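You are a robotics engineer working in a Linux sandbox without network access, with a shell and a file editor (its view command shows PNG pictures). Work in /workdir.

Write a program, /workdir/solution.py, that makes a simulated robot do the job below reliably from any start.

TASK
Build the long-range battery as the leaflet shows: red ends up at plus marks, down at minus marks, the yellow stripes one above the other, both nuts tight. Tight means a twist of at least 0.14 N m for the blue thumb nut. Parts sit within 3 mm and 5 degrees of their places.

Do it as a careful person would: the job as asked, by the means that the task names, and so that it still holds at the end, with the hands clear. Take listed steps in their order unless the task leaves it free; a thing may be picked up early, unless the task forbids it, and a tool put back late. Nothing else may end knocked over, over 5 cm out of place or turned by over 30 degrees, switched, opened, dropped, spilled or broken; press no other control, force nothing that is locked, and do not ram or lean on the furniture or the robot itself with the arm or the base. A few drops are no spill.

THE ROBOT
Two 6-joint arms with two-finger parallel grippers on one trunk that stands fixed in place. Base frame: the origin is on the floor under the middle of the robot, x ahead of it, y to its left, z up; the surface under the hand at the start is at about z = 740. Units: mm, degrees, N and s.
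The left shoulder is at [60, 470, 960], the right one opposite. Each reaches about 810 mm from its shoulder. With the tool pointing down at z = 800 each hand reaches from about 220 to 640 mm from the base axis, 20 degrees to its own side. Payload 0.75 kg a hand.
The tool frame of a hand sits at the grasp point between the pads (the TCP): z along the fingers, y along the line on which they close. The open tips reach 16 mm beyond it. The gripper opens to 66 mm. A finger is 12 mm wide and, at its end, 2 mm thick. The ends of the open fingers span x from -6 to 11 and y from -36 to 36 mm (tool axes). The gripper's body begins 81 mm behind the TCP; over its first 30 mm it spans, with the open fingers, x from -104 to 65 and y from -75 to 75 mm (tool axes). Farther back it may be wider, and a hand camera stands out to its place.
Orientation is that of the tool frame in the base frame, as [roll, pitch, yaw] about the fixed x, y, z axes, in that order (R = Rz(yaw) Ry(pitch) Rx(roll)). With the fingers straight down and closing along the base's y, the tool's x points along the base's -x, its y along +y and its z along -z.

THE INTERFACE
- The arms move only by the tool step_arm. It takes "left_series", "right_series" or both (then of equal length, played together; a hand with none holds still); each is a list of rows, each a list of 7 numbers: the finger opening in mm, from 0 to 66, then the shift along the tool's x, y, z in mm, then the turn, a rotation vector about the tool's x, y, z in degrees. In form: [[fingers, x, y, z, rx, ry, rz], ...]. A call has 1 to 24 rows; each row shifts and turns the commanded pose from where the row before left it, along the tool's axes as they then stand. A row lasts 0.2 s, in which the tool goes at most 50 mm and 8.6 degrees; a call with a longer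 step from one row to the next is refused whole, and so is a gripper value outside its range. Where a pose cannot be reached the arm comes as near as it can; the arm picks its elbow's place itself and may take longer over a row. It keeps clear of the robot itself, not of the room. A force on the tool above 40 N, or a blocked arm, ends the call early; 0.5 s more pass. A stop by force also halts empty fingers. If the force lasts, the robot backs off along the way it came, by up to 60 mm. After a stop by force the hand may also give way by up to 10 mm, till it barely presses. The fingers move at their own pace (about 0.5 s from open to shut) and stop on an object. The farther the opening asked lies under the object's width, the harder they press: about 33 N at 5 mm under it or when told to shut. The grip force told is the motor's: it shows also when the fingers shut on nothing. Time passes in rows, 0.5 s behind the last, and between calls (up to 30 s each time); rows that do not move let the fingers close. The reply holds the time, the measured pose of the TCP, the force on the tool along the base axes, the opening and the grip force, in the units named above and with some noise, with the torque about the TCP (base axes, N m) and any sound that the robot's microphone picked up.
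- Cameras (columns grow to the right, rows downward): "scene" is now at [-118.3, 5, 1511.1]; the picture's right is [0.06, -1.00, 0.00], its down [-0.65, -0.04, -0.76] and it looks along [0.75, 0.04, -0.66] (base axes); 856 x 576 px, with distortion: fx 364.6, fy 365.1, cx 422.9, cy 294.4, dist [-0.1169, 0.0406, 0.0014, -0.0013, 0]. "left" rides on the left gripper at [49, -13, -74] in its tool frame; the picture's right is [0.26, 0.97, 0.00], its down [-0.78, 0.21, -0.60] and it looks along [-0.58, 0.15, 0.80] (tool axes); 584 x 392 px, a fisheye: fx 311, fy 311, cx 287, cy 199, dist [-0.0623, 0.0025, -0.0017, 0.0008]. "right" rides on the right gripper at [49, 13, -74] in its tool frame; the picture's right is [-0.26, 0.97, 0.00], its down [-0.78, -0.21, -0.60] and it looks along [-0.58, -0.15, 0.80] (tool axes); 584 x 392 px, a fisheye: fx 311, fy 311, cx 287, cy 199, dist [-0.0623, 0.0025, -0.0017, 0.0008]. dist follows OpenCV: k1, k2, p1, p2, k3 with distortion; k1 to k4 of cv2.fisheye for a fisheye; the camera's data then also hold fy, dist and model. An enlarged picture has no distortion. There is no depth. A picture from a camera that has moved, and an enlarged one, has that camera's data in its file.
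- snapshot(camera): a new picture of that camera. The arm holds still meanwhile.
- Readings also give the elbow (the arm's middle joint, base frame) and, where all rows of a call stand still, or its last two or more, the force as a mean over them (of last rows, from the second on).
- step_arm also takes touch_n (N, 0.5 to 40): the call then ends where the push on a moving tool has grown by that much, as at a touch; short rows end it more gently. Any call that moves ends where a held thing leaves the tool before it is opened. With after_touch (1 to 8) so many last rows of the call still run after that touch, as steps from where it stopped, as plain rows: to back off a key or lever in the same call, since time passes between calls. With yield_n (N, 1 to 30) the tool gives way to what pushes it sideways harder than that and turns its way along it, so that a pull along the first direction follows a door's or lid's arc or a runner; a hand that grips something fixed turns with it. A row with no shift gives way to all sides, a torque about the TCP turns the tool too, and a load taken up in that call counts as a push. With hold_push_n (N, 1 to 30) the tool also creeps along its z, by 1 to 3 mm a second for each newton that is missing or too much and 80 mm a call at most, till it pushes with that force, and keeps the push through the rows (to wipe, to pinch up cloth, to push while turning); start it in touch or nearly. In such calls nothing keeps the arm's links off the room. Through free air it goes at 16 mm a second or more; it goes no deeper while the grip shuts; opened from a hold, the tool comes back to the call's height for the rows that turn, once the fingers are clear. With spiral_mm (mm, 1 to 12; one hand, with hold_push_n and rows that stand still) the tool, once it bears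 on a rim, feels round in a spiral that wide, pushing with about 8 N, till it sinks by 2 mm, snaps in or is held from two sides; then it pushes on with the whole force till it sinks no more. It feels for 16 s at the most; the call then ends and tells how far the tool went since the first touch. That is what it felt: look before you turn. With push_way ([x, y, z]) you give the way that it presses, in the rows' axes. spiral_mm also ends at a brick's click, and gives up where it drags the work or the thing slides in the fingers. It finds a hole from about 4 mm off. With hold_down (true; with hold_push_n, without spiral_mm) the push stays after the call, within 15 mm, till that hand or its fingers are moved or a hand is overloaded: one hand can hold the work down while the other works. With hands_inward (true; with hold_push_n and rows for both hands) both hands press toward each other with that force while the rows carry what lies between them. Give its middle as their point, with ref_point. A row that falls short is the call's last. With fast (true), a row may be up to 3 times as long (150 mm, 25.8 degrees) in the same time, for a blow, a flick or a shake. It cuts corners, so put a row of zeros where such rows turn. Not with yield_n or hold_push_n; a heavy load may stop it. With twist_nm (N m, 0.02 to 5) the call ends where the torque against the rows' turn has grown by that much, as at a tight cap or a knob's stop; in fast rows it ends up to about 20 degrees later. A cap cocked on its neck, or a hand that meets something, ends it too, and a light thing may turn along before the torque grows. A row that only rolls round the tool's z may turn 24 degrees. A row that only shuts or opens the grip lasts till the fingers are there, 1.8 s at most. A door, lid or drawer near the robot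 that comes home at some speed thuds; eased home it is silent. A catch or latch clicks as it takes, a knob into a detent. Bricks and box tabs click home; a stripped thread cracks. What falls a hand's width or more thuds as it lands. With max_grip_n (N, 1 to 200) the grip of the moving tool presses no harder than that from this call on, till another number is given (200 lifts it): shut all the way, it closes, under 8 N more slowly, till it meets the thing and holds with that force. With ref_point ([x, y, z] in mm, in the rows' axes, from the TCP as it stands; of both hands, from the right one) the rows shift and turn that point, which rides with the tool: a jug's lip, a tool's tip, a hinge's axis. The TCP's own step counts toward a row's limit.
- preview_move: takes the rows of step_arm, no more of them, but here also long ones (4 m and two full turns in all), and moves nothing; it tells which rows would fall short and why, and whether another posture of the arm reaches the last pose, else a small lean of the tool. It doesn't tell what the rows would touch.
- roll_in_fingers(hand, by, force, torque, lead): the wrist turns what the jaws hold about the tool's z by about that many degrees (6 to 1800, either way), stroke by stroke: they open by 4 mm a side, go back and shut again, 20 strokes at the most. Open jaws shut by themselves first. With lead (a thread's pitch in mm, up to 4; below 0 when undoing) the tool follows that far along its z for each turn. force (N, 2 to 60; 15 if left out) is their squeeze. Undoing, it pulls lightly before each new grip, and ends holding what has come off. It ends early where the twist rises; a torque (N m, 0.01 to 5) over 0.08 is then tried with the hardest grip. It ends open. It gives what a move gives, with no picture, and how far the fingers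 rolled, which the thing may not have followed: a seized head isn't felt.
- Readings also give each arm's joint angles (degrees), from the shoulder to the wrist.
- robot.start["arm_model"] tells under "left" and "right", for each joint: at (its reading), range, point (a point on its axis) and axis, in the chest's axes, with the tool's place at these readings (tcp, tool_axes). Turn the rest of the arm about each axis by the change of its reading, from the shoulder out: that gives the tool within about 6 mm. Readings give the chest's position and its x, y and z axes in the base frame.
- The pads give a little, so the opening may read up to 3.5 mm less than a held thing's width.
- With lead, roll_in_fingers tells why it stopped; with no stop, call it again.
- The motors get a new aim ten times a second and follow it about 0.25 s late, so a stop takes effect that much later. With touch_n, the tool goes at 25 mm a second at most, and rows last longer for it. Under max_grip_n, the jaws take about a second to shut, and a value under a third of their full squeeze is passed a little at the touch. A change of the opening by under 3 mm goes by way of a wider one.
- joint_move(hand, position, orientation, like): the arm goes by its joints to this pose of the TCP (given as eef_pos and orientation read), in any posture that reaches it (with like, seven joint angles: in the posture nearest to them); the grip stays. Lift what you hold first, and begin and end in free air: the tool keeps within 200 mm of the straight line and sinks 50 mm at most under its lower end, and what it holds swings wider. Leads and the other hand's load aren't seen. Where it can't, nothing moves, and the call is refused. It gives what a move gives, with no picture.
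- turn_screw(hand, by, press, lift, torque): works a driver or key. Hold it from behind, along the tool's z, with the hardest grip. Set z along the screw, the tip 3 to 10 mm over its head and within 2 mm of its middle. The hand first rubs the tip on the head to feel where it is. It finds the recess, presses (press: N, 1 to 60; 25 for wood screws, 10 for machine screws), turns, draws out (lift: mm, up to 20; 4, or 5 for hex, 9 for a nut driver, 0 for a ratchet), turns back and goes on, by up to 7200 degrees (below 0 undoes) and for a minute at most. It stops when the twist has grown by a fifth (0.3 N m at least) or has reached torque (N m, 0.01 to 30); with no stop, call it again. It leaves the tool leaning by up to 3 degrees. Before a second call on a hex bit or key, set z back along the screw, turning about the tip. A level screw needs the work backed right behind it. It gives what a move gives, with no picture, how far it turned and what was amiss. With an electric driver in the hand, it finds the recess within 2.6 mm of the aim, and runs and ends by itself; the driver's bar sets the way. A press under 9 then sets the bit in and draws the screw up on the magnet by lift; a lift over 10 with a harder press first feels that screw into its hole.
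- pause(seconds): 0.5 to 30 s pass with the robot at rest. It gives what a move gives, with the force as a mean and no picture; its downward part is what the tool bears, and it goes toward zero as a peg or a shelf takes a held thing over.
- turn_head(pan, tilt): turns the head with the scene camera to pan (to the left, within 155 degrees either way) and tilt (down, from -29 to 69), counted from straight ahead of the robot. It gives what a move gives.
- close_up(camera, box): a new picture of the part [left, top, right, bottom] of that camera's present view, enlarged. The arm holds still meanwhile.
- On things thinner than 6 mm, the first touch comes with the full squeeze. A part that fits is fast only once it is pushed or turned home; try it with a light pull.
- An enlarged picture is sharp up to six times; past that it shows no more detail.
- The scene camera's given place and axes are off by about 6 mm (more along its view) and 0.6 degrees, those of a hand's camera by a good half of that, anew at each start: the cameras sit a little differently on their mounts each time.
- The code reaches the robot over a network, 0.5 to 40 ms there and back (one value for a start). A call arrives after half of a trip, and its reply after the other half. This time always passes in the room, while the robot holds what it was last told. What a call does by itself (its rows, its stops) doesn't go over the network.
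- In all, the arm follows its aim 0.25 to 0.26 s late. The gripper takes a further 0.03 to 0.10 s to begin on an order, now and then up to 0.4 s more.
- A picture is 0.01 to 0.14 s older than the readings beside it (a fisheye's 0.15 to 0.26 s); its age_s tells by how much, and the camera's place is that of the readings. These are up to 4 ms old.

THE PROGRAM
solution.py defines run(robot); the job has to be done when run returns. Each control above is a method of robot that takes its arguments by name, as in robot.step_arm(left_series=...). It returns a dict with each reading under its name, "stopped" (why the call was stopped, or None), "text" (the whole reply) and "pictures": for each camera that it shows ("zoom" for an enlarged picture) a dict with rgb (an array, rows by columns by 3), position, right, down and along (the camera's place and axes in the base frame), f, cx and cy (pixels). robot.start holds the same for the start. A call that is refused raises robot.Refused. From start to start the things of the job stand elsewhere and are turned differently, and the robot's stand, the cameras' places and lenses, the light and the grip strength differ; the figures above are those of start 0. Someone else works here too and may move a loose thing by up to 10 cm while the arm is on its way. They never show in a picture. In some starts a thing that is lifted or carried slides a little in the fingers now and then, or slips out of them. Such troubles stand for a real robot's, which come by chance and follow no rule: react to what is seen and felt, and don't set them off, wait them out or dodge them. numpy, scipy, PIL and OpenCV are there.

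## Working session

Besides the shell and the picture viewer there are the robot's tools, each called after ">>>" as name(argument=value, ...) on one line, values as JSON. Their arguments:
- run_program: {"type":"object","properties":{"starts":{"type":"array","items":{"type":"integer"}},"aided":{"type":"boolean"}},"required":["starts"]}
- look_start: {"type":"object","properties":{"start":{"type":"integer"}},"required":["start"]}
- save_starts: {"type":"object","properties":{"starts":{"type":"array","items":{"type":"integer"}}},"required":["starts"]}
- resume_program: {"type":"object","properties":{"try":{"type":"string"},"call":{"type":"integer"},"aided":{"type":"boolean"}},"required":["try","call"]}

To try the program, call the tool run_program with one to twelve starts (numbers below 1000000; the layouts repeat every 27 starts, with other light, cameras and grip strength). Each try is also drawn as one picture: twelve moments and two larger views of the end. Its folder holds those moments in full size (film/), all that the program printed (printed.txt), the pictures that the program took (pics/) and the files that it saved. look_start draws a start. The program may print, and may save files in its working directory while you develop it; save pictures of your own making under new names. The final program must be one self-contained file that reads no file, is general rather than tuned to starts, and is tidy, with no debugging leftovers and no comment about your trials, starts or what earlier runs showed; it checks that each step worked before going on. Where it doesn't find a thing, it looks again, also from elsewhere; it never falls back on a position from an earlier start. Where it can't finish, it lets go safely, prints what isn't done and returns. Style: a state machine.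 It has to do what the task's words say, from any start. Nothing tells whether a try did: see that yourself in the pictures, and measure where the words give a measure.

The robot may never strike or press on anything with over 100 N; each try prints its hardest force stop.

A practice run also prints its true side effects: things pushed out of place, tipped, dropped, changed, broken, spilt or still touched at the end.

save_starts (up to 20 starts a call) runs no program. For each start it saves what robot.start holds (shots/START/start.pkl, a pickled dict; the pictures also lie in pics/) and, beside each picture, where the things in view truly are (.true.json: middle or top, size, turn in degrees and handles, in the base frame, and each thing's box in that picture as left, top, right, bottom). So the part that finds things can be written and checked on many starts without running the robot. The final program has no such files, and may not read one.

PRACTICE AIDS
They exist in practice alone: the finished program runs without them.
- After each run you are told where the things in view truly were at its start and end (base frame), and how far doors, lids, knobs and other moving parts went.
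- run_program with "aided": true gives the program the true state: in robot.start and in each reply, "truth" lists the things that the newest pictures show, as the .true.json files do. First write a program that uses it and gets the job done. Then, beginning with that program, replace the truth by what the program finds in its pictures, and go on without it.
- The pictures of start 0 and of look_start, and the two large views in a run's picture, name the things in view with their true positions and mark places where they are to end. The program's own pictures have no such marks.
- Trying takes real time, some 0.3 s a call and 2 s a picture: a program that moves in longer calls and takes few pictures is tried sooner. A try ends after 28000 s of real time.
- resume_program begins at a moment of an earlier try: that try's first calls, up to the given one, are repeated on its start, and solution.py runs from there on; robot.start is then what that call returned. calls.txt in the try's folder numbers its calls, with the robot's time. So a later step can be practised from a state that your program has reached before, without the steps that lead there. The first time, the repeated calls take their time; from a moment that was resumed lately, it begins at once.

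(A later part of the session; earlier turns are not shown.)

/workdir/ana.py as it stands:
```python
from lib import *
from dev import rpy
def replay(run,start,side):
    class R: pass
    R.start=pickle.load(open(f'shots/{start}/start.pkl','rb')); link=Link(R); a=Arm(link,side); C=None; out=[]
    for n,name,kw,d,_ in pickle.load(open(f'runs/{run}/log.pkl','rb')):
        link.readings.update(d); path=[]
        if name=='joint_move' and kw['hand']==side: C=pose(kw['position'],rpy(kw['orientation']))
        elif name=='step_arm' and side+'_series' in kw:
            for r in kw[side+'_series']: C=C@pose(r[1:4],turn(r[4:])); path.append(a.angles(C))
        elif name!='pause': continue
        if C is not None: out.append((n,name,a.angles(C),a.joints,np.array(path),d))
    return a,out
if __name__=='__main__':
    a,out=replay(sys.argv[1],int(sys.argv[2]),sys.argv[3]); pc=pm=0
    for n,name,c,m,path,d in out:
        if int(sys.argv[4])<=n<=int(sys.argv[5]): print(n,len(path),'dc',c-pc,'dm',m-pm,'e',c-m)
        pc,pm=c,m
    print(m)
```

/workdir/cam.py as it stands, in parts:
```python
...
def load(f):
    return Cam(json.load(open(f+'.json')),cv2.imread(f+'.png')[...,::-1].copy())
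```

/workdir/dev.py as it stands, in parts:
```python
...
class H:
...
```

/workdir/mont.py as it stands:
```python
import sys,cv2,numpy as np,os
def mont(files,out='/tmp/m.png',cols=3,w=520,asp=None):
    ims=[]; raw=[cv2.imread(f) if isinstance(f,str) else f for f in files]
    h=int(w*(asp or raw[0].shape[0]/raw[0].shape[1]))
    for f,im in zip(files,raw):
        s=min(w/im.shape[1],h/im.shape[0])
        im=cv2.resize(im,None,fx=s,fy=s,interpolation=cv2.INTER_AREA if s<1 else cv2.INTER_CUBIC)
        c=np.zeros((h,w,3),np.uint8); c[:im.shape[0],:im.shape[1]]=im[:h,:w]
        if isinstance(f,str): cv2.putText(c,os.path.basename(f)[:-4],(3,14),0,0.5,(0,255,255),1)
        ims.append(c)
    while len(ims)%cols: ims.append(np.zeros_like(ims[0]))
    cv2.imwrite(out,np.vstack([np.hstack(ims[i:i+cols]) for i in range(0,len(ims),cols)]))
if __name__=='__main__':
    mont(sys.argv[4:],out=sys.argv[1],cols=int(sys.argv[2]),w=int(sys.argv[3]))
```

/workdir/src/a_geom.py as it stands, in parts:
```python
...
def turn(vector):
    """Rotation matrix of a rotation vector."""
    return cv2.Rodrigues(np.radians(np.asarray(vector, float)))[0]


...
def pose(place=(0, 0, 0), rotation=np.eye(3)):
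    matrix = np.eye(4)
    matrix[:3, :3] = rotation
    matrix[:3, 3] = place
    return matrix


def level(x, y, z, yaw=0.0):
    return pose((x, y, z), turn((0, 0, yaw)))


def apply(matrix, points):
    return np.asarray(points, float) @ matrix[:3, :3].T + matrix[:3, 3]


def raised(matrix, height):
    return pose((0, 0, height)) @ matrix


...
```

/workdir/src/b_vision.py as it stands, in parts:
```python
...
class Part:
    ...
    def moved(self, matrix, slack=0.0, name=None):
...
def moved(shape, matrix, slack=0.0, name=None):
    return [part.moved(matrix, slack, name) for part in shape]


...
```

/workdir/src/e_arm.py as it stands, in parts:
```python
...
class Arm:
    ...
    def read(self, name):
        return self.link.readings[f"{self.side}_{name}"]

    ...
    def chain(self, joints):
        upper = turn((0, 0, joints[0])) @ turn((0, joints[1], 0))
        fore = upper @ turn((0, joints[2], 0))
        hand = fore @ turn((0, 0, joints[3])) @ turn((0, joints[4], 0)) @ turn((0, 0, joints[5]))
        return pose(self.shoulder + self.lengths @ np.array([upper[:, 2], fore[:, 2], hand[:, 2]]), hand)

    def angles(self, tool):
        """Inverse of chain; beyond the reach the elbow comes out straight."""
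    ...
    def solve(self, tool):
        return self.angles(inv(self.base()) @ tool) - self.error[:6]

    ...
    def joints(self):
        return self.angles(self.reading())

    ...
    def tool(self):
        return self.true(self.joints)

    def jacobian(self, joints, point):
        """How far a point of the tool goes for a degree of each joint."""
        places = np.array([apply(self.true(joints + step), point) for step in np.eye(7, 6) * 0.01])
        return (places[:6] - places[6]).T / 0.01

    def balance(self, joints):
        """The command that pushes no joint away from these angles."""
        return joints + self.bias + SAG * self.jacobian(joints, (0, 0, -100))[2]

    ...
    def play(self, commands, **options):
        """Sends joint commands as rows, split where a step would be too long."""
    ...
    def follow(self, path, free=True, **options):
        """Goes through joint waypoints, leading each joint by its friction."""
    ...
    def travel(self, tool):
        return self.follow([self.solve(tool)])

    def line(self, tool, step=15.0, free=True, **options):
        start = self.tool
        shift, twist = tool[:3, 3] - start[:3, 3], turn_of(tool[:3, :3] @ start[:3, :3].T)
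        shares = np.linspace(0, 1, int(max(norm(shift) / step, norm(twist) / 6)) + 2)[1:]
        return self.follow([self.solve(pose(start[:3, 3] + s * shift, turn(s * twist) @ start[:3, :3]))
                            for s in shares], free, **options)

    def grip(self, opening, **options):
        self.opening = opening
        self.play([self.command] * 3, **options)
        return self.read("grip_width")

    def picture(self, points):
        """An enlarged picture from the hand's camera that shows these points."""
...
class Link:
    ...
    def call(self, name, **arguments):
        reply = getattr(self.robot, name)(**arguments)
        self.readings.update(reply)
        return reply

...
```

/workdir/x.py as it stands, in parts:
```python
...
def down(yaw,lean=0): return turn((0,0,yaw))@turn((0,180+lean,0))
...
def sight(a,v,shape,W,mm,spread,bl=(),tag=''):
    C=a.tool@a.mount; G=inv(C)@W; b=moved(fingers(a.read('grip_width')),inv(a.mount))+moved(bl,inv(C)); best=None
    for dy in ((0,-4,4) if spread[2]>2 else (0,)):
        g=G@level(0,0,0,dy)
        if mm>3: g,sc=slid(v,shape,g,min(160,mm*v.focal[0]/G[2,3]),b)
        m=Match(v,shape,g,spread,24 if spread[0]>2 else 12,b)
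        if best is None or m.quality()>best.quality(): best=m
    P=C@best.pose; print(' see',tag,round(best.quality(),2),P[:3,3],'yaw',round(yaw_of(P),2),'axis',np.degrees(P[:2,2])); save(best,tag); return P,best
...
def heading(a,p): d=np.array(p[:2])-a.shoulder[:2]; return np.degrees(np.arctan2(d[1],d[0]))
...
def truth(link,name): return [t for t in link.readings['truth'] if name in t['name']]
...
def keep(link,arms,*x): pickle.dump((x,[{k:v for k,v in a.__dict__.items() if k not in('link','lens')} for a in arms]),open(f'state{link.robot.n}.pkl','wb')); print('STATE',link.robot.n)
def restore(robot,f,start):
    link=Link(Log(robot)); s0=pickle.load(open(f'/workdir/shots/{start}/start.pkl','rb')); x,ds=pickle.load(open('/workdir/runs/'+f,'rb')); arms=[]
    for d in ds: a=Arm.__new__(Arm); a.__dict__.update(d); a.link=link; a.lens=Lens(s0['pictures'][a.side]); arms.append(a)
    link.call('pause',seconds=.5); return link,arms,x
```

```bash
cd /workdir && cut -c1-220 runs/018_start5/printed.txt | head -62; cd runs/018_start5; python3 ../../mont.py /tmp/m.png 4 440 o01* o05* o08* o10* o12* o15* $(ls pics/*.png | tail -1) film/11*
```

```text
start 1 373.7 j6 1.4 e [ 0.    0.98  0.15 -0.19  0.03  0.09] Mz -0.03 Fz 5.8 g 17.4 [ 0.43  0.77 86.02] [([442.0, 133.0, 832.0], 105.0), ([395.0, 116.0, 784.0], 10.0)]  
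turn 2 375.8 j6 159.6 e [-0.07  0.72  0.5  -0.21 -0.53  0.34] Mz 0.11 Fz 7.6 g 17.4 [ 0.56  1.81 85.37] [([444.0, 133.0, 831.0], -52.0), ([397.0, 118.0, 784.0], 8.0)]  
back 5 381.3 j6 -159.2 e [-0.08 -0.48  0.67 -0.05 -0.53 -0.92] Mz -0.05 Fz -1.4 g 34.4 [ 1.15  0.01 84.96] [([444.0, 133.0, 831.0], -52.0), ([397.0, 118.0, 784.0], 7.0)]  
 see built 0.73 [397.5  113.75 739.02] yaw 12.07 axis [ 0.25 -0.1 ]
  off [ 0.18 -2.26 -0.93]
  corr [ 0.09 -0.26  0.34  0.    0.    0.  ]
 see built 0.84 [398.14 114.23 738.88] yaw 10.65 axis [0.11 0.01]
  off [-1.62 -0.4  -3.74]
  corr [ 0.21 -0.58  0.4   0.    0.    0.  ]
 see built 0.9 [397.73 114.18 739.11] yaw 11.64 axis [-0.13 -0.18]
  off [-1.02  0.85 -3.51]
  corr [ 0.23 -0.82  0.34  0.    0.    0.  ]
shut 18 391.0 j6 -159.9 e [ 0.24 -0.81  0.42 -0.08 -0.02 -0.2 ] Mz -0.09 Fz -0.9 g 17.4 [ 0.43 -0.17 86.46] [([444.0, 133.0, 831.0], -52.0), ([397.0, 118.0, 784.0], 7.0)]  
turn 19 397.8 j6 159.4 e [ 0.07 -0.71  0.19  0.07 -0.11  0.53] Mz 0.09 Fz 0.0 g 17.4 [ 0.42  1.55 86.26] [([444.0, 135.0, 831.0], -10.0), ([397.0, 119.0, 784.0], 8.0)]  
back 22 403.2 j6 -159.6 e [ 0.08 -0.7   0.41  0.07 -0.26 -0.52] Mz -0.02 Fz -1.2 g 33.7 [ 0.73  0.97 87.37] [([444.0, 135.0, 830.0], -11.0), ([397.0, 119.0, 784.0], 8.0)]  
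 see built 0.94 [400.32 112.69 738.98] yaw 14.22 axis [-0.3   0.19]
  off [-0.92  0.19  1.51]
shut 24 404.7 j6 -159.9 e [ 0.07 -0.68  0.37 -0.02 -0.24 -0.2 ] Mz 0.02 Fz 1.0 g 17.8 [-0.63  0.45 87.59] [([444.0, 135.0, 831.0], -10.0), ([397.0, 119.0, 784.0], 8.0)]  
turn 25 410.3 j6 159.4 e [ 0.07 -0.64  0.26 -0.11 -0.09  0.5 ] Mz 0.04 Fz 0.5 g 17.8 [-0.36  0.61 87.38] [([444.0, 135.0, 830.0], 30.0), ([397.0, 119.0, 784.0], 8.0)]  
back 28 415.7 j6 -159.3 e [ 0.24 -0.5   0.42  0.11 -0.36 -0.79] Mz -0.04 Fz -1.0 g 33.7 [-0.43 -0.07 89.22] [([445.0, 135.0, 830.0], 30.0), ([398.0, 119.0, 784.0], 8.0)]  
 see built 0.87 [399.31 114.25 738.94] yaw 12.26 axis [-0.33  0.42]
  off [-0.13 -0.52  3.3 ]
  corr [ 0.27 -0.52  0.26  0.    0.    0.  ]
 see built 0.81 [399.55 115.77 738.89] yaw 12.31 axis [-0.23 -0.01]
  off [ 1.06 -2.    3.48]
  corr [ 0.29 -0.36  0.47  0.    0.    0.  ]
 see built 0.86 [399.57 115.03 738.78] yaw 12.06 axis [-0.29  0.07]
  off [0.79 0.48 3.04]
  corr [ 0.22 -0.06  0.36  0.    0.    0.  ]
shut 41 426.1 j6 -159.9 e [ 0.22  0.18  0.45 -0.04 -0.18 -0.17] Mz -0.03 Fz 2.6 g 17.8 [ 0.41 -0.25 88.65] [([445.0, 135.0, 830.0], 30.0), ([398.0, 120.0, 784.0], 8.0)]  
turn 42 434.5 j6 159.3 e [ 0.15  0.09  0.51 -0.   -0.27  0.61] Mz 0.07 Fz 0.6 g 17.8 [ 0.68  0.2  88.14] [([445.0, 135.0, 829.0], 71.0), ([398.0, 120.0, 784.0], 8.0)]  
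back 45 439.9 j6 -159.6 e [ 0.13  0.1   0.39 -0.05 -0.02 -0.44] Mz -0.05 Fz 0.3 g 33.7 [ 1.14  0.21 87.64] [([445.0, 135.0, 829.0], 71.0), ([398.0, 120.0, 784.0], 8.0)]  
 see built 0.83 [399.44 114.47 739.29] yaw 12.64 axis [-0.11  0.51]
  off [ 1.07 -0.38  1.43]
shut 47 441.4 j6 -160.1 e [ 0.13  0.    0.53  0.03 -0.22  0.02] Mz -0.05 Fz -0.3 g 17.4 [ 0.7  -0.41 87.23] [([445.0, 135.0, 829.0], 71.0), ([398.0, 120.0, 784.0], 8.0)]  
STATE 47
turn 48 450.6 j6 159.4 e [ 0.11  0.02  0.38  0.03 -0.16  0.56] Mz 0.07 Fz -0.5 g 17.4 [ 0.5   0.16 86.63] [([445.0, 136.0, 828.0], 111.0), ([398.0, 120.0, 784.0], 8.0)]  
back 51 456.0 j6 -159.6 e [ 0.13 -0.05  0.5  -0.   -0.43 -0.51] Mz -0.03 Fz -1.0 g 33.7 [ 0.23  1.07 86.81] [([445.0, 136.0, 828.0], 111.0), ([398.0, 120.0, 784.0], 8.0)]  
 see built 0.82 [400.32 114.88 739.13] yaw 12.46 axis [-0.29  0.79]
  off [-0.59  0.54  0.94]
shut 53 457.5 j6 -160.1 e [ 0.15 -0.04  0.47 -0.09 -0.41  0.04] Mz -0.06 Fz -0.8 g 17.4 [-0.56  0.66 86.92] [([445.0, 136.0, 828.0], 111.0), ([398.0, 120.0, 784.0], 8.0)]  
turn 54 464.6 j6 159.3 e [ 0.11 -0.07  0.33 -0.1  -0.29  0.66] Mz 0.09 Fz 2.9 g 17.4 [-0.44  1.28 86.02] [([446.0, 137.0, 828.0], 151.0), ([398.0, 122.0, 784.0], 8.0)]  
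back 57 470.1 j6 -159.6 e [ 0.19 -0.09  0.4  -0.14 -0.03 -0.5 ] Mz -0.08 Fz 0.1 g 34.4 [ 0.7   0.39 86.03] [([446.0, 137.0, 828.0], 151.0), ([398.0, 122.0, 784.0], 8.0)]  
 see built 0.85 [401.94 115.25 738.8 ] yaw 12.35 axis [-0.42  0.86]
  off [-0.81  0.33  0.28]
shut 59 471.6 j6 -160.2 e [ 0.16 -0.11  0.47 -0.11 -0.12  0.16] Mz -0.04 Fz -0.1 g 17.4 [-0.7   0.4  86.38] [([446.0, 137.0, 828.0], 151.0), ([398.0, 122.0, 784.0], 8.0)]  
turn 60 477.5 j6 159.2 e [ 0.13 -0.1   0.28 -0.07  0.02  0.68] Mz 0.05 Fz 0.2 g 17.4 [-0.9   0.97 85.59] [([446.0, 138.0, 827.0], -168.0), ([398.0, 122.0, 784.0], 8.0)]  
back 63 483.0 j6 -159.7 e [ 0.18  0.08  0.42  0.05 -0.07 -0.43] Mz -0.05 Fz 1.0 g 34.4 [ 0.45 -0.25 87.62] [([446.0, 138.0, 827.0], -169.0), ([398.0, 122.0, 784.0], 8.0)]  
 see built 0.85 [399.79 117.96 739.35] yaw 10.9 axis [-0.09  0.56]
  off [ 1.41 -1.52  1.2 ]
  corr [ 0.21 -0.12  0.63  0.    0.    0.  ]
 see built 0.87 [400.35 118.23 739.1 ] yaw 11.22 axis [-0.05  0.09]
  off [-1.4   2.54 -2.16]
  corr [ 0.17 -0.1   0.27  0.    0.    0.  ]
 see built 0.88 [399.19 118.89 739.33] yaw 10.98 axis [ 0.17 -0.03]
  off [ 1.28 -0.54  0.52]
shut 73 490.0 j6 -159.9 e [ 0.25 -0.21  0.54 -0.05  0.02 -0.19] Mz -0.04 Fz 0.6 g 17.4 [ 1.11 -1.74 86.14] [([446.0, 138.0, 827.0], -168.0), ([399.0, 122.0, 784.0], 8.0)]  
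turn 74 497.6 j6 159.0 e [ 0.05 -0.18  0.33 -0.1   0.02  0.9 ] Mz 0.08 Fz 0.9 g 17.4 [ 2.    0.37 85.41] [([446.0, 139.0, 826.0], -127.0), ([399.0, 123.0, 784.0], 8.0)]  
back 77 503.0 j6 -159.5 e [ 0.04 -0.24  0.41 -0.1   0.11 -0.53] Mz -0.04 Fz -0.8 g 34.4 [ 1.71  0.32 85.32] [([446.0, 139.0, 826.0], -127.0), ([399.0, 123.0, 784.0], 8.0)]  
 see built 0.61 [399.96 119.65 738.41] yaw 12.59 axis [ 0.07 -0.12]
  off [ 1.2  -1.58  0.13]
  corr [ 0.17 -0.25  0.58  0.    0.    0.  ]
```

View /tmp/m.png

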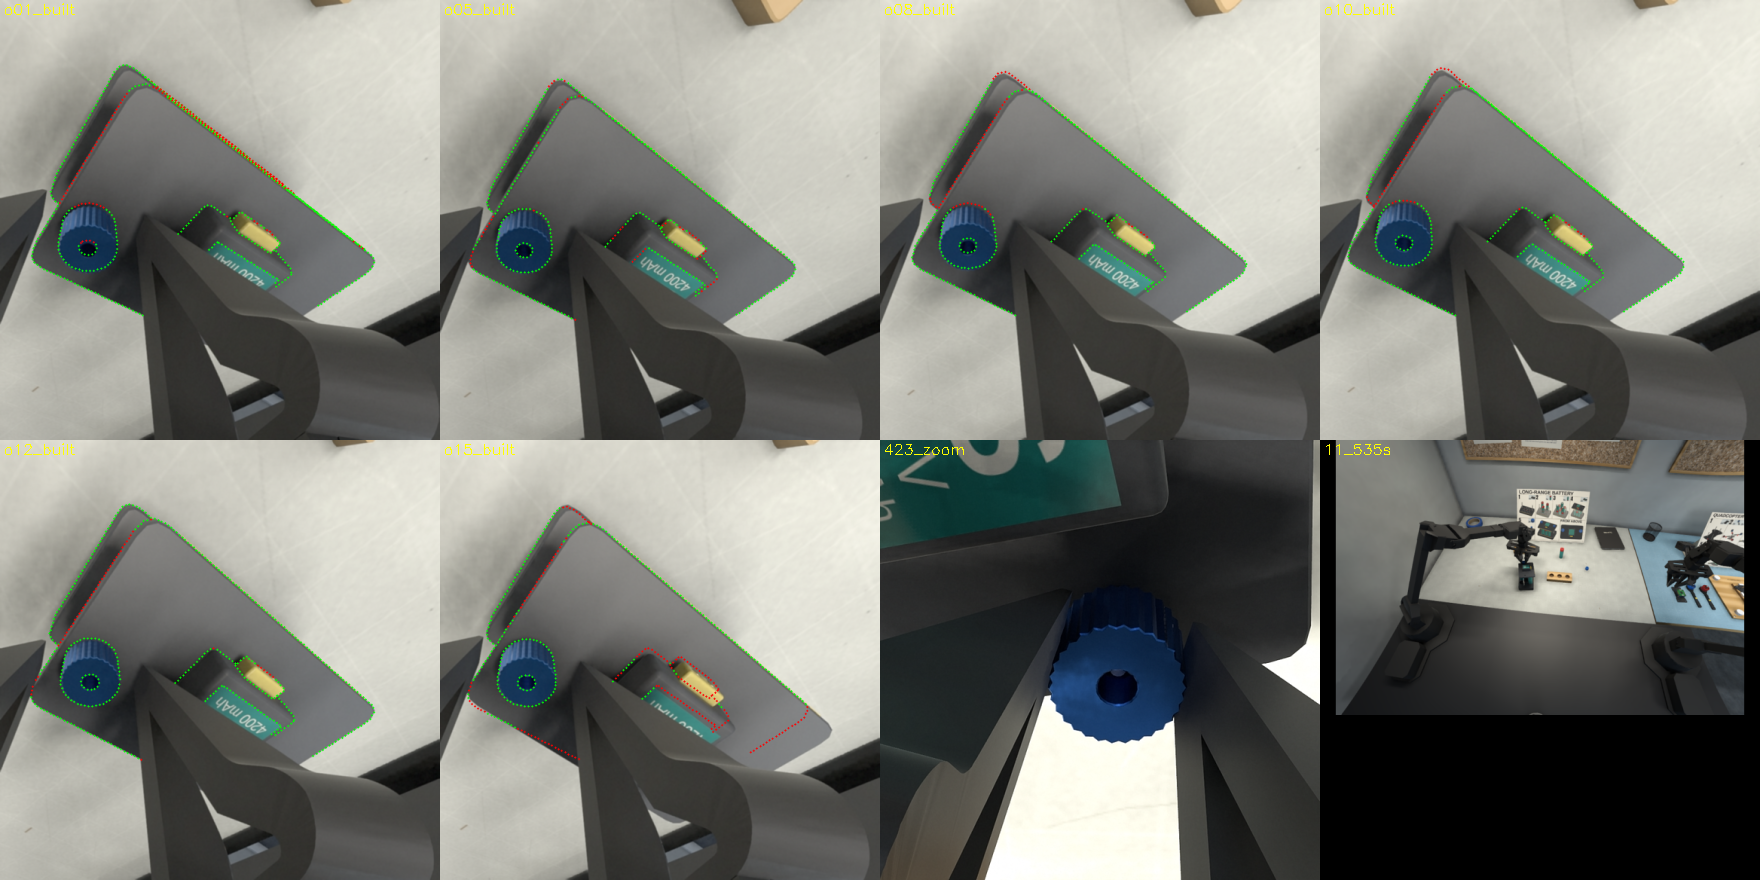

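```bash
cd /workdir && cat > solution.py <<'EOF'
import sys; sys.path.insert(0,'/workdir')
from x import *
def run(robot):
    link,(L,Q),(H,held,cells,corr)=restore(robot,'018_start5/state47.pkl',5); a=L; sx,sy=STUDS[1]
    BUILT=HOLDER+sum([moved(CELL,c@level(0,0,-.3),.4,'cell') for c in cells],[])+moved(LID,level(0,0,74.5),.4)
    def show(tag):
        p=apply(inv(H)@a.tool,(0,0,16.5))-(sx,sy,0)
        print(tag,link.robot.n,'j6 %.1f'%a.joints[5],'e',a.command-a.balance(a.joints),'Mz',a.read('moment')[2],'Fz',a.read('wrist_force')[2],'g',a.read('grip_width'),p,[(t["centre"],t["yaw"],t['tilt']) for n in ("nut","holder",'lid') for t in truth(link,n) if t['centre'][2]>760],link.readings.get('sound',''))
    def spin(to,step=23,**kw):
        d=to-a.command[5]; n=int(np.ceil(abs(d)/step)); 
        for f in range(0,n,24):
            r=link.call('step_arm',left_series=[[float(a.opening),0,0,0,0,0,d/n]]*min(24,n-f),**kw)
            if r['stopped']: a.command=a.joints; a.centre=a.balance(a.joints); print(r['stopped']); return False
        a.command=np.r_[a.command[:5],to]; a.centre=np.r_[a.centre[:5],to]; return True
    def goal():
        R=down(heading(a,apply(H,(sx,sy,0)))); q=a.solve(pose(apply(H,(sx,sy,86))-R@[0,0,16.5],R)); q[5]=a.command[5]; return q
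    spin(160); a.grip(34); spin(-160); a.grip(0); spin(0); show('nut1'); a.grip(34); a.line(raised(a.tool,80)); a.travel(pose((300,480,960),down(0)))
    def pick(a,Nn):
        R=down(heading(a,Nn[:3,3])); G=lambda p,R=R: pose(np.array(p)+[0,0,2.5]-R@[0.5,0,16.5],R)
        a.opening=36; a.travel(raised(G(Nn[:3,3]),170)); a.line(raised(G(Nn[:3,3]),30))
        v=a.picture(apply(Nn,box((-20,20),(-20,20),(0,14)))); Nn,m=sight(a,v,NUT,Nn,10,(.3,.3,.1,8,8,1),tag='nut'); a.follow([a.solve(G(Nn[:3,3]))-(0,k,0,0,0,0) for k in (1.5,1.1,.7)])
        a.aim((0.5,0,16.5),Nn[:3,3]+[0,0,2.5],1); a.dip((0.5,0,16.5),Nn[2,3]+2.5); a.grip(0); held=inv(a.tool)@Nn
        a.line(raised(a.tool,150)); v=a.picture(apply(a.tool@held,box((-14,14),(-14,14),(0,14)))); P,m=sight(a,v,NUT,a.tool@held,3,(2,2,.1,2,2,2),tag='heldnut'); return inv(a.tool)@P
    a=Q; held=pick(a,level(514,-199,740)); S=pose((300,-40,740),(a.tool@held)[:3,:3]); a.travel(raised(S@inv(held),150)); a.line(raised(S@inv(held),-1),step=8,free=False); a.grip(30); a.line(raised(a.tool,150)); a.travel(pose((300,-480,960),down(0)))
    a=L; held=pick(a,level(300,-40,740)); print(held[:3,3])
    BUILT+=moved(NUT,level(sx,sy,81.5),.8); sx,sy=STUDS[0]; tip=held[:3,3]; R=down(heading(a,apply(H,(sx,sy,0))))
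    T=lambda z: pose(apply(H,(sx,sy,z))-R@tip,R)
    a.travel(T(150)); a.line(T(115)); v=a.picture(apply(H,box((-65,65),(-42,42),(0,100)))); H,m=sight(a,v,BUILT,H,12,(1,1,3,4,4,4),moved(NUT,a.tool@held),tag='built')
    a.line(T(105),step=8); a.follow([a.solve(T(88.5))-(0,k,0,0,0,0) for k in (1.1,.7)])
    v=a.picture(apply(H,box((-65,65),(-42,42),(0,100)))); H,m=sight(a,v,BUILT,H,0,(.3,.3,.5,2,2,1),moved(NUT,a.tool@held),tag='built')
    a.aim(tip,apply(H,(sx,sy,88))); print('left',a.dip(tip,H[2,3]+81.5)); show('on'); keep(link,(L,Q),H,held,cells,corr)
    spin(160); show('turn'); corr=np.array([.1,-.05,.4,0,-.1,0])
    for k in range(9):
        a.play([a.balance(goal())+corr]); a.grip(34); spin(-160)
        for n in range(3):
            v=a.picture(apply(H,box((-65,65),(-42,42),(70,100)))); H,m=sight(a,v,BUILT+moved(NUT,level(sx,sy,max(81,84-.7*k)),.8),H,3,(.3,.3,1,2,2,1),tag='built')
            p=apply(inv(H)@a.tool,(0,0,16.5))-(sx,sy,86)
            if norm(p[:2])<2 and abs(p[2])<2.5: break
            corr[:3]+=0.5*np.linalg.solve(a.jacobian(a.joints,(0,0,16.5))[:,:3],-H[:3,:3]@p); a.play([a.balance(goal())+corr]); spin(-120); spin(-160); print('  corr',p,corr)
        a.grip(0); show('shut')
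        if k==4: break
        ok=spin(160,14,twist_nm=.12); show('turn')
        if not ok: break
    keep(link,(L,Q),H,held,cells,corr)
    for to in range(-140,161,20):
        spin(to,5); show('slow')
        if a.read('moment')[2]>.25: break
    a.picture(apply(H,box((-65,65),(-42,42),(70,100))))
EOF
```

```text
(no output)
```

>>> resume_program(try="018_start5", call=319, aided=true)

```text
start 5: the program ran to its end; ended at 622 s after 107 calls; force stops 0; side effects: lr nut1 is still touched; picture: runs/019_start5/film.png
truly, at the start (base frame, mm): cell holder middle [396.0, 113.0, 784.0], turned 9.0 degrees; teal cell middle [502.0, 45.0, 775.0], turned 144.0 degrees; teal cell middle [435.0, -93.0, 780.0], turned -90.0 degrees; teal cell middle [369.0, 440.0, 775.0], turned 26.0 degrees; teal cell middle [435.0, -9.0, 780.0], turned -90.0 degrees; teal cell middle [587.0, -51.0, 775.0], turned 170.0 degrees; teal cell middle [616.0, 123.0, 780.0], turned -87.0 degrees; contact lid middle [544.0, 457.0, 751.0], turned -78.0 degrees; blue thumb nut middle [402.0, -199.0, 747.0], turned 153.0 degrees; blue thumb nut middle [514.0, -199.0, 747.0], turned 101.0 degrees; cell rack middle [435.0, -51.0, 750.0], turned -90.0 degrees
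truly, at the end (base frame, mm): cell holder middle [398.0, 122.0, 784.0], turned 7.0 degrees; teal cell middle [587.0, -51.0, 775.0], turned 170.0 degrees; teal cell middle [376.0, 97.0, 779.0], turned -73.0 degrees; contact lid middle [398.0, 122.0, 825.0], turned 7.0 degrees; blue thumb nut middle [446.0, 137.0, 828.0], turned -51.0 degrees; blue thumb nut middle [349.0, 125.0, 828.0], turned 163.0 degrees; cell rack middle [434.0, -48.0, 750.0], turned -89.0 degrees; cell rack middle [612.0, 165.0, 750.0], turned -88.0 degrees; flight stack plate middle [403.0, -698.0, 751.0], turned -87.0 degrees; blue motor arm middle [405.0, -781.0, 760.0], turned 4.0 degrees; red motor arm middle [400.0, -853.0, 760.0], turned 2.0 degrees
, 828.0], -51.0, 0), ([348.0, 125.0, 828.0], 2.0, 0), ([398.0, 122.0, 784.0], 7.0, 0), ([398.0, 122.0, 825.0], 7.0, 0)] 
slow 97 j6 -20.9 e [-0.07 -0.05 -0.25  0.07 -0.03  0.76] Mz 0.12 Fz 0.4 g 17.4 [ 0.77  1.75 83.96] [([446.0, 137.0, 828.0], -51.0, 0), ([348.0, 126.0, 828.0], -17.0, 0), ([398.0, 122.0, 784.0], 7.0, 0), ([398.0, 122.0, 825.0], 7.0, 0)] 
slow 98 j6 -0.9 e [-0.05 -0.03 -0.3   0.03  0.13  0.78] Mz 0.05 Fz -0.4 g 17.4 [ 0.85  1.42 83.87] [([446.0, 137.0, 828.0], -51.0, 0), ([348.0, 125.0, 828.0], -37.0, 0), ([398.0, 122.0, 784.0], 7.0, 0), ([398.0, 122.0, 825.0], 7.0, 0)] 
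slow 99 j6 19.3 e [-0.04 -0.07 -0.24  0.02  0.04  0.57] Mz 0.05 Fz 0.2 g 17.4 [ 0.83  1.44 83.86] [([446.0, 137.0, 828.0], -51.0, 0), ([348.0, 125.0, 828.0], -57.0, 0), ([398.0, 122.0, 784.0], 7.0, 0), ([398.0, 122.0, 825.0], 7.0, 0)] 
slow 100 j6 39.6 e [-0.05 -0.04 -0.31  0.06  0.17  0.27] Mz 0.02 Fz -0.2 g 17.4 [ 0.83  1.31 83.78] [([446.0, 137.0, 828.0], -51.0, 0), ([348.0, 125.0, 828.0], -77.0, 0), ([398.0, 122.0, 784.0], 7.0, 0), ([398.0, 122.0, 825.0], 7.0, 0)] 
slow 101 j6 59.3 e [-0.03 -0.06 -0.31  0.01  0.2   0.55] Mz 0.09 Fz 0.6 g 17.4 [ 0.82  1.22 83.67] [([446.0, 137.0, 828.0], -51.0, 0), ([349.0, 125.0, 828.0], -97.0, 0), ([398.0, 122.0, 784.0], 7.0, 0), ([398.0, 122.0, 825.0], 7.0, 0)] 
slow 102 j6 79.3 e [-0.02 -0.07 -0.26  0.07  0.15  0.56] Mz 0.08 Fz 0.5 g 17.4 [ 0.67  1.04 83.78] [([446.0, 137.0, 828.0], -51.0, 0), ([349.0, 125.0, 828.0], -117.0, 0), ([398.0, 122.0, 784.0], 7.0, 0), ([398.0, 122.0, 825.0], 7.0, 0)] 
slow 103 j6 99.3 e [-0.03 -0.1  -0.21  0.08  0.05  0.58] Mz 0.08 Fz -0.5 g 17.4 [ 0.67  1.15 83.77] [([446.0, 137.0, 828.0], -51.0, 0), ([349.0, 125.0, 828.0], -137.0, 0), ([398.0, 122.0, 784.0], 7.0, 0), ([398.0, 122.0, 825.0], 7.0, 0)] 
slow 104 j6 119.3 e [-0.04 -0.06 -0.28 -0.02  0.08  0.51] Mz 0.07 Fz 0.5 g 17.4 [ 0.86  1.54 83.75] [([446.0, 137.0, 828.0], -51.0, 0), ([349.0, 125.0, 828.0], -157.0, 0), ([398.0, 122.0, 784.0], 7.0, 0), ([398.0, 122.0, 825.0], 7.0, 0)] 
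slow 105 j6 139.2 e [-0.04 -0.07 -0.28  0.06  0.15  0.64] Mz 0.08 Fz -0.9 g 17.4 [ 0.81  1.22 83.68] [([446.0, 137.0, 828.0], -51.0, 0), ([349.0, 125.0, 828.0], -177.0, 0), ([398.0, 122.0, 784.0], 7.0, 0), ([399.0, 122.0, 825.0], 7.0, 0)] 
slow 106 j6 159.6 e [-0.04 -0.1  -0.24  0.04  0.03  0.2 ] Mz 0.0 Fz -0.4 g 17.4 [ 0.73  1.46 83.66] [([446.0, 137.0, 828.0], -51.0, 0), ([349.0, 125.0, 828.0], 163.0, 0), ([398.0, 122.0, 784.0], 7.0, 0), ([398.0, 122.0, 825.0], 7.0, 0)]
```

```bash
cd /workdir && cut -c1-240 runs/019_start5/printed.txt | head -42
```

```text
nut1 6 j6 -0.4 e [ 0.08  0.    0.36 -0.02 -0.19  0.31] Mz 0.04 Fz -0.5 g 17.4 [ 0.7   0.65 86.42] [([445.0, 137.0, 828.0], -49.0, 0), ([398.0, 121.0, 784.0], 8.0, 0), ([398.0, 120.0, 825.0], 8.0, 0)] 
 see nut 0.69 [ 517.29 -197.39  740.85] yaw 0.0 axis [ 0.01 -0.02]
   aim [3.2 2.1 1.8 0.8] [0.84 1.17] [0.6  0.75]
 see heldnut 0.74 [ 517.84 -196.55  887.7 ] yaw 0.24 axis [-0.08  0.4 ]
 see nut 0.81 [298.29 -42.85 738.79] yaw -0.0 axis [0.   0.01]
   aim [4.  3.2 4.6 4.2 5.7 5.3 4.4 5.6 5.2 4.1 4.3 3. ] [0.34 1.3 ] [0.93 0.57]
 see heldnut 0.7 [299.44 -43.72 884.78] yaw -0.23 axis [ 1.23 -2.35]
[ 2.55  0.48 18.52]
 see built 0.81 [398.05 119.9  739.82] yaw 8.22 axis [ 0.06 -0.19]
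 see built 0.86 [397.59 120.25 739.47] yaw 8.31 axis [ 0.1  -0.34]
   aim [0.5] [0.34 1.3 ] [0.93 0.57]
left 3.181120045076568
on 52 j6 2.3 e [-0.03  1.11 -0.07  0.06  0.24 -0.13] Mz 0.1 Fz 8.4 g 17.4 [ 1.9  -2.63 86.62] [([444.0, 137.0, 828.0], -49.0, 0), ([347.0, 123.0, 832.0], 115.0, 0), ([397.0, 121.0, 784.0], 8.0, 0), ([397.0, 121.0, 825.0], 8.0, 0)] 
STATE 52
turn 53 j6 159.2 e [ 0.34  1.1  -0.07 -0.05 -1.12  0.67] Mz 0.06 Fz 14.4 g 17.4 [-2.86  0.39 86.65] [([445.0, 135.0, 829.0], -49.0, 1), ([348.0, 120.0, 832.0], -41.0, 1), ([398.0, 120.0, 784.0], 9.0, 1), ([398.0, 118.0, 826.0], 9.0, 1)] 
 see built 0.86 [397.85 124.31 739.41] yaw 13.0 axis [ 0.25 -0.4 ]
  corr [-1.73  1.76 -1.22] [ 0.15 -0.02  0.2   0.   -0.1   0.  ]
 see built 0.92 [398.29 123.77 739.55] yaw 12.68 axis [ 0.11 -0.24]
  corr [-1.03  2.19 -1.08] [ 0.14  0.03 -0.    0.   -0.1   0.  ]
 see built 0.88 [398.27 123.22 739.64] yaw 11.82 axis [ 0.12 -0.34]
shut 66 j6 -159.9 e [ 0.09  0.27 -0.46  0.08  0.16 -0.3 ] Mz -0.07 Fz 0.2 g 17.4 [-0.5   1.27 85.74] [([445.0, 137.0, 828.0], -49.0, 0), ([348.0, 122.0, 831.0], -41.0, 0), ([398.0, 121.0, 784.0], 8.0, 0), ([398.0, 120.0, 825.0], 9.0, 0)] 
turn 67 j6 159.3 e [ 0.06  0.12 -0.32  0.2   0.14  0.54] Mz 0.07 Fz -0.2 g 17.4 [-0.4   0.81 85.16] [([445.0, 137.0, 828.0], -49.0, 0), ([348.0, 122.0, 831.0], 0.0, 0), ([398.0, 121.0, 784.0], 8.0, 0), ([398.0, 120.0, 825.0], 8.0, 0)] 
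 see built 0.86 [398.1  124.35 739.63] yaw 12.53 axis [ 0.36 -0.53]
shut 72 j6 -160.1 e [ 0.06  0.16 -0.28  0.09  0.07 -0.04] Mz -0.01 Fz 0.0 g 17.4 [-0.31  0.68 85.55] [([445.0, 137.0, 828.0], -49.0, 0), ([348.0, 122.0, 831.0], 0.0, 0), ([398.0, 121.0, 784.0], 8.0, 0), ([398.0, 120.0, 825.0], 8.0, 0)] 
turn 73 j6 159.0 e [ 0.03  0.1  -0.3   0.11  0.08  0.87] Mz 0.04 Fz 0.5 g 17.4 [-0.26  0.97 85.04] [([446.0, 137.0, 828.0], -50.0, 0), ([349.0, 123.0, 830.0], 41.0, 0), ([398.0, 121.0, 784.0], 8.0, 0), ([398.0, 120.0, 825.0], 8.0, 0)] 
 see built 0.86 [397.84 125.73 739.76] yaw 13.11 axis [ 0.56 -0.98]
shut 78 j6 -160.2 e [ 0.07  0.1  -0.21  0.13  0.16  0.01] Mz -0.08 Fz 0.7 g 17.4 [-0.07  0.08 85.3 ] [([446.0, 137.0, 828.0], -50.0, 0), ([349.0, 123.0, 830.0], 41.0, 0), ([398.0, 121.0, 784.0], 8.0, 0), ([398.0, 120.0, 825.0], 8.0, 0)] 
turn 79 j6 159.3 e [ 0.01  0.1  -0.34 -0.01  0.11  0.57] Mz 0.09 Fz 0.5 g 17.4 [ 0.3   1.38 84.74] [([446.0, 137.0, 828.0], -50.0, 0), ([349.0, 124.0, 829.0], 81.0, 0), ([398.0, 121.0, 784.0], 8.0, 0), ([398.0, 121.0, 825.0], 8.0, 0)] 
 see built 0.84 [397.98 124.89 739.25] yaw 12.22 axis [ 0.33 -0.2 ]
shut 84 j6 -159.9 e [ 0.02  0.07 -0.31  0.12  0.3  -0.25] Mz -0.03 Fz -0.8 g 17.4 [ 0.37 -0.52 85.57] [([446.0, 137.0, 828.0], -50.0, 0), ([349.0, 124.0, 829.0], 81.0, 0), ([398.0, 121.0, 784.0], 8.0, 0), ([398.0, 121.0, 825.0], 8.0, 0)] 
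turn 85 j6 159.2 e [-0.04  0.01 -0.21 -0.01  0.07  0.59] Mz 0.06 Fz 0.9 g 17.4 [ 0.99  0.22 85.53] [([446.0, 137.0, 828.0], -51.0, 0), ([349.0, 124.0, 829.0], 122.0, 0), ([398.0, 122.0, 784.0], 7.0, 0), ([398.0, 121.0, 825.0], 7.0, 0)] 
 see built 0.8 [397.41 125.14 739.29] yaw 11.36 axis [ 0.58 -0.7 ]
shut 90 j6 -160.4 e [ 0.03 -0.07 -0.15  0.05  0.06  0.23] Mz -0.01 Fz 0.1 g 17.4 [ 0.57  0.55 84.29] [([446.0, 137.0, 828.0], -51.0, 0), ([348.0, 124.0, 829.0], 122.0, 0), ([398.0, 122.0, 784.0], 7.0, 0), ([398.0, 121.0, 825.0], 7.0, 0)] 
STATE 90
slow 91 j6 -140.7 e [ 0.   -0.06 -0.16  0.07  0.03  0.51] Mz 0.12 Fz 1.1 g 17.4 [ 0.6   0.75 84.28] [([446.0, 137.0, 828.0], -51.0, 0), ([349.0, 124.0, 828.0], 102.0, 0), ([398.0, 122.0, 784.0], 7.0, 0), ([398.0, 121.0, 825.0], 7.0, 0)] 
slow 92 j6 -120.7 e [-0.   -0.06 -0.2   0.12  0.15  0.52] Mz 0.08 Fz -0.6 g 17.4 [ 0.58  0.53 84.1 ] [([446.0, 137.0, 828.0], -50.0, 0), ([348.0, 124.0, 828.0], 82.0, 0), ([398.0, 122.0, 784.0], 7.0, 0), ([398.0, 121.0, 825.0], 7.0, 0)] 
slow 93 j6 -100.8 e [ 0.02 -0.05 -0.23  0.05  0.19  0.61] Mz 0.09 Fz -0.1 g 17.4 [ 0.59  0.54 84.09] [([446.0, 137.0, 828.0], -50.0, 0), ([348.0, 124.0, 828.0], 63.0, 0), ([398.0, 122.0, 784.0], 7.0, 0), ([398.0, 121.0, 825.0], 7.0, 0)] 
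slow 94 j6 -80.7 e [-0.01 -0.06 -0.21  0.09  0.12  0.49] Mz 0.05 Fz 0.4 g 17.4 [ 0.61  0.74 84.09] [([446.0, 137.0, 828.0], -51.0, 0), ([348.0, 125.0, 828.0], 42.0, 0), ([398.0, 122.0, 784.0], 7.0, 0), ([398.0, 121.0, 825.0], 7.0, 0)] 
slow 95 j6 -60.8 e [-0.   -0.05 -0.23  0.05  0.1   0.61] Mz 0.06 Fz -0.3 g 17.4 [ 0.65  0.95 84.08] [([446.0, 137.0, 828.0], -51.0, 0), ([348.0, 125.0, 828.0], 23.0, 0), ([398.0, 122.0, 784.0], 7.0, 0), ([398.0, 122.0, 825.0], 7.0, 0)] 
slow 96 j6 -40.5 e [-0.05 -0.1  -0.15  0.12  0.    0.29] Mz 0.07 Fz -0.1 g 17.4 [ 0.74  1.02 83.98] [([446.0, 137.0, 828.0], -51.0, 0), ([348.0, 125.0, 828.0], 2.0, 0), ([398.0, 122.0, 784.0], 7.0, 0), ([398.0, 122.0, 825.0], 7.0, 0)] 
slow 97 j6 -20.9 e [-0.07 -0.05 -0.25  0.07 -0.03  0.76] Mz 0.12 Fz 0.4 g 17.4 [ 0.77  1.75 83.96] [([446.0, 137.0, 828.0], -51.0, 0), ([348.0, 126.0, 828.0], -17.0, 0), ([398.0, 122.0, 784.0], 7.0, 0), ([398.0, 122.0, 825.0], 7.0, 0)] 
slow 98 j6 -0.9 e [-0.05 -0.03 -0.3   0.03  0.13  0.78] Mz 0.05 Fz -0.4 g 17.4 [ 0.85  1.42 83.87] [([446.0, 137.0, 828.0], -51.0, 0), ([348.0, 125.0, 828.0], -37.0, 0), ([398.0, 122.0, 784.0], 7.0, 0), ([398.0, 122.0, 825.0], 7.0, 0)] 
```

```bash
cd /workdir && cat ana2.py; python3 - <<'EOF'
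from x import *
L=pickle.load(open('runs/019_start5/log.pkl','rb'))
x,ds=pickle.load(open('runs/018_start5/state47.pkl','rb')); s0=pickle.load(open('shots/5/start.pkl','rb'))
a=Arm.__new__(Arm); a.__dict__.update(ds[0]); print('bias',a.bias)
class K: pass
a.link=K(); C=a.chain(a.command)
for n,name,kw,d,dt in L[:68]:
    if 'left_series' not in kw: continue
    cs=[]
    for r in kw['left_series']: C=C@pose(r[1:4],turn(r[4:])); cs.append(a.angles(C))
    a.link.readings=d; q=a.joints; sag=SAG*a.jacobian(q,(0,0,-100))[2]
    print(n,len(cs),q,'e',cs[-1]-q-sag,'peak',(np.array(cs)[np.abs(np.array(cs)-q-sag)[:,2].argmax()]-q-sag)[[0,2]] if len(cs)==3 else '')
for f in ('019_start5/state52.pkl',): print(pickle.load(open('runs/'+f,'rb'))[1][0]['bias'])
EOF
```

```text
from ana import *
a,out=replay(sys.argv[1],int(sys.argv[2]),sys.argv[3]); pc=pm=0
for n,name,c,m,path,d in out:
    if int(sys.argv[4])<=n<=int(sys.argv[5]) and len(path): print(n,len(path),'peak',(path[-2]-a.balance(pm))[:5] if len(path)>1 else '','dm',(m-pm)[:5],'e',(c-a.balance(m))[3:])
    pc,pm=c,m
bias [ 0.1  -0.25  0.37  0.   -0.17  0.08]
2 14 [-42.04  50.96  61.     3.82  69.66 159.29] e [ 0.17 -0.21  0.71  0.04 -0.31  0.71] peak 
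3 3 [-42.06  50.96  61.01   3.93  69.66 159.64] e [ 0.19 -0.21  0.69 -0.08 -0.31  0.36] peak [0.19 0.69]
4 14 [ -42.04   51.     60.94    3.91   69.77 -159.68] e [ 0.18 -0.25  0.77 -0.06 -0.43 -0.32] peak 
5 3 [ -42.1    50.95   61.      4.     69.74 -160.17] e [ 0.24 -0.2   0.7  -0.15 -0.4   0.17] peak [0.24 0.7 ]
6 7 [-42.04  51.    60.98   3.87  69.71  -0.38] e [ 0.18 -0.24  0.73 -0.01 -0.36  0.38] peak 
7 3 [-42.08  50.97  61.04   3.97  69.88  -0.44] e [ 0.21 -0.22  0.67 -0.12 -0.54  0.44] peak [0.21 0.67]
8 7 [-42.06  46.16  54.09   3.94  81.56  -0.54] e [ 0.07 -1.   -0.27  0.02  0.32  0.2 ] peak 
9 14 [  0.08  -7.84 117.36   4.08  71.36   2.68] e [ 0.79 -0.28  0.83 -0.19 -0.31  0.76] peak 
26 21 [-65.96  63.44  20.36   3.68  98.1    1.87] e [ 0.11 -0.84  3.02 -0.06 -2.04 -0.08] peak 
27 11 [-65.51  67.48  39.93   3.83  74.04   1.94] e [ 0.37  0.56  0.73 -0.   -0.22  0.06] peak 
29 4 [-65.69  70.33  38.95   3.82  70.79   1.46] e [-0.38  0.51  0.19  0.    0.26  0.04] peak 
30 3 [-65.71  70.38  38.79   3.95  71.99   1.57] e [-0.04 -0.27  1.03 -0.13 -0.84  0.15] peak [-0.71  2.05]
31 3 [-65.81  70.41  37.47   3.78  71.87   1.72] e [-0.02 -0.25  1.44  0.04 -0.7   0.  ] peak [0.32 1.76]
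32 3 [-65.94  70.59  37.36   3.79  72.     1.8 ] e [ 0.03 -0.4   0.94  0.04 -0.83 -0.08] peak [-0.7   1.85]
33 3 [-65.94  70.56  37.37   3.77  71.62   1.88] e [ 0.22 -0.19  0.86  0.05 -0.45 -0.16] peak [0.22 1.89]
34 3 [-65.92  70.57  37.34   3.88  71.74   1.66] e [ 0.21 -0.24  0.94 -0.06 -0.57  0.06] peak [0.21 2.07]
35 3 [-66.02  70.64  37.24   3.78  72.08   1.62] e [ 0.03 -0.29  1.06  0.04 -0.91  0.1 ] peak [-0.66  2.29]
36 3 [-65.81  70.67  37.25   3.88  71.83   1.59] e [ 0.22 -0.26  0.99 -0.06 -0.66  0.14] peak [0.7  2.33]
37 3 [-66.03  70.64  37.49   3.89  71.62   1.55] e [ 0.13 -0.19  0.81 -0.07 -0.45  0.18] peak [-0.62  2.25]
38 3 [-66.03  70.65  37.67   3.8   71.73   1.68] e [ 0.22 -0.23  0.88  0.02 -0.56  0.04] peak [0.22 2.35]
39 3 [-65.68  70.62  38.02   3.81  71.62   1.63] e [ 0.04 -0.19  0.71  0.01 -0.46  0.1 ] peak [0.44 2.19]
40 3 [-65.85  70.71  38.02   3.82  71.73   1.66] e [ 0.05 -0.31  1.06  0.   -0.56  0.07] peak [-0.76  2.53]
41 3 [-65.95  70.63  38.65   3.84  71.38   1.63] e [ 0.01 -0.14  0.43 -0.02 -0.22  0.09] peak [-0.72  1.9 ]
42 5 [-65.94  71.37  38.78   3.66  70.91   1.87] e [ 0.21  0.41  0.29  0.16  0.25 -0.15] peak 
43 3 [-65.95  71.37  38.78   3.76  70.91   1.72] e [ 0.22  0.41  0.29  0.06  0.25 -0.  ] peak [0.22 0.29]
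44 12 [-65.93  64.15  24.38   3.76  93.25   1.98] e [ 0.2  -2.37  2.17  0.01 -1.4  -0.11] peak 
46 7 [-51.67  37.23  72.14   3.97  72.08   1.61] e [ 0.21 -1.38  1.16 -0.13 -0.05  0.03] peak 
47 4 [-51.66  39.8   74.53   3.8   67.3    2.08] e [-0.51 -0.06  1.66  0.04 -0.66 -0.23] peak 
49 3 [-51.47  39.35  77.44   3.89  65.02   2.19] e [ 0.46 -1.44  1.52 -0.05 -0.72  0.18] peak [0.46 1.52]
50 3 [-51.43  40.1   78.63   3.7   62.4    2.26] e [ 0.1  -0.05  1.43  0.14 -0.66  0.1 ] peak [0.1  1.43]
52 5 [-51.4   41.17  78.68   3.78  61.96   2.32] e [ 0.13  0.63  0.76  0.07 -0.11  0.04] peak 
53 7 [-51.77  41.18  78.68   3.89  63.3  159.16] e [ 0.49  0.62  0.76 -0.05 -1.47  0.84] peak 
54 1 [-51.63  40.44  80.27   3.89  61.43 159.58] e [ 0.42 -0.44  0.89 -0.04 -0.8   0.59] peak 
55 3 [-51.68  40.41  80.35   3.98  60.9  159.45] e [ 0.47 -0.4   0.81 -0.13 -0.25  0.72] peak [0.47 0.81]
56 14 [ -51.43   40.38   80.47    3.63   60.8  -158.99] e [ 0.23 -0.37  0.69  0.22 -0.15 -1.01] peak 
58 1 [ -51.41   40.41   80.41    3.66   60.93 -159.28] e [ 0.29 -0.31  0.43  0.19 -0.23 -0.55] peak 
59 2 [ -51.41   40.36   80.48    3.87   60.96 -120.63] e [ 0.29 -0.26  0.37 -0.02 -0.26  0.63] peak 
60 2 [ -51.39   40.35   80.49    3.83   60.76 -159.45] e [ 0.27 -0.25  0.36  0.02 -0.06 -0.55] peak 
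62 1 [ -51.39   40.38   80.42    3.86   60.9  -159.65] e [ 0.29 -0.2   0.17 -0.01 -0.18 -0.18] peak 
63 2 [ -51.35   40.36   80.29    3.87   60.93 -120.77] e [ 0.25 -0.18  0.3  -0.03 -0.2   0.77] peak 
64 2 [ -51.36   40.33   80.34    3.84   60.72 -159.62] e [ 0.26 -0.15  0.25  0.    0.02 -0.38] peak 
66 3 [ -51.35   40.39   80.22    3.77   60.92 -159.87] e [ 0.25 -0.21  0.37  0.08 -0.19 -0.13] peak [0.25 0.37]
67 23 [-51.32  40.54  80.08   3.64  60.94 159.28] e [ 0.21 -0.36  0.51  0.21 -0.21  0.72] peak 
68 1 [-51.32  40.53  80.09   3.64  60.94 159.38] e [ 0.22 -0.37  0.51  0.21 -0.2   0.79] peak 
[ 0.16 -0.48  0.83  0.   -0.35  0.17]
```

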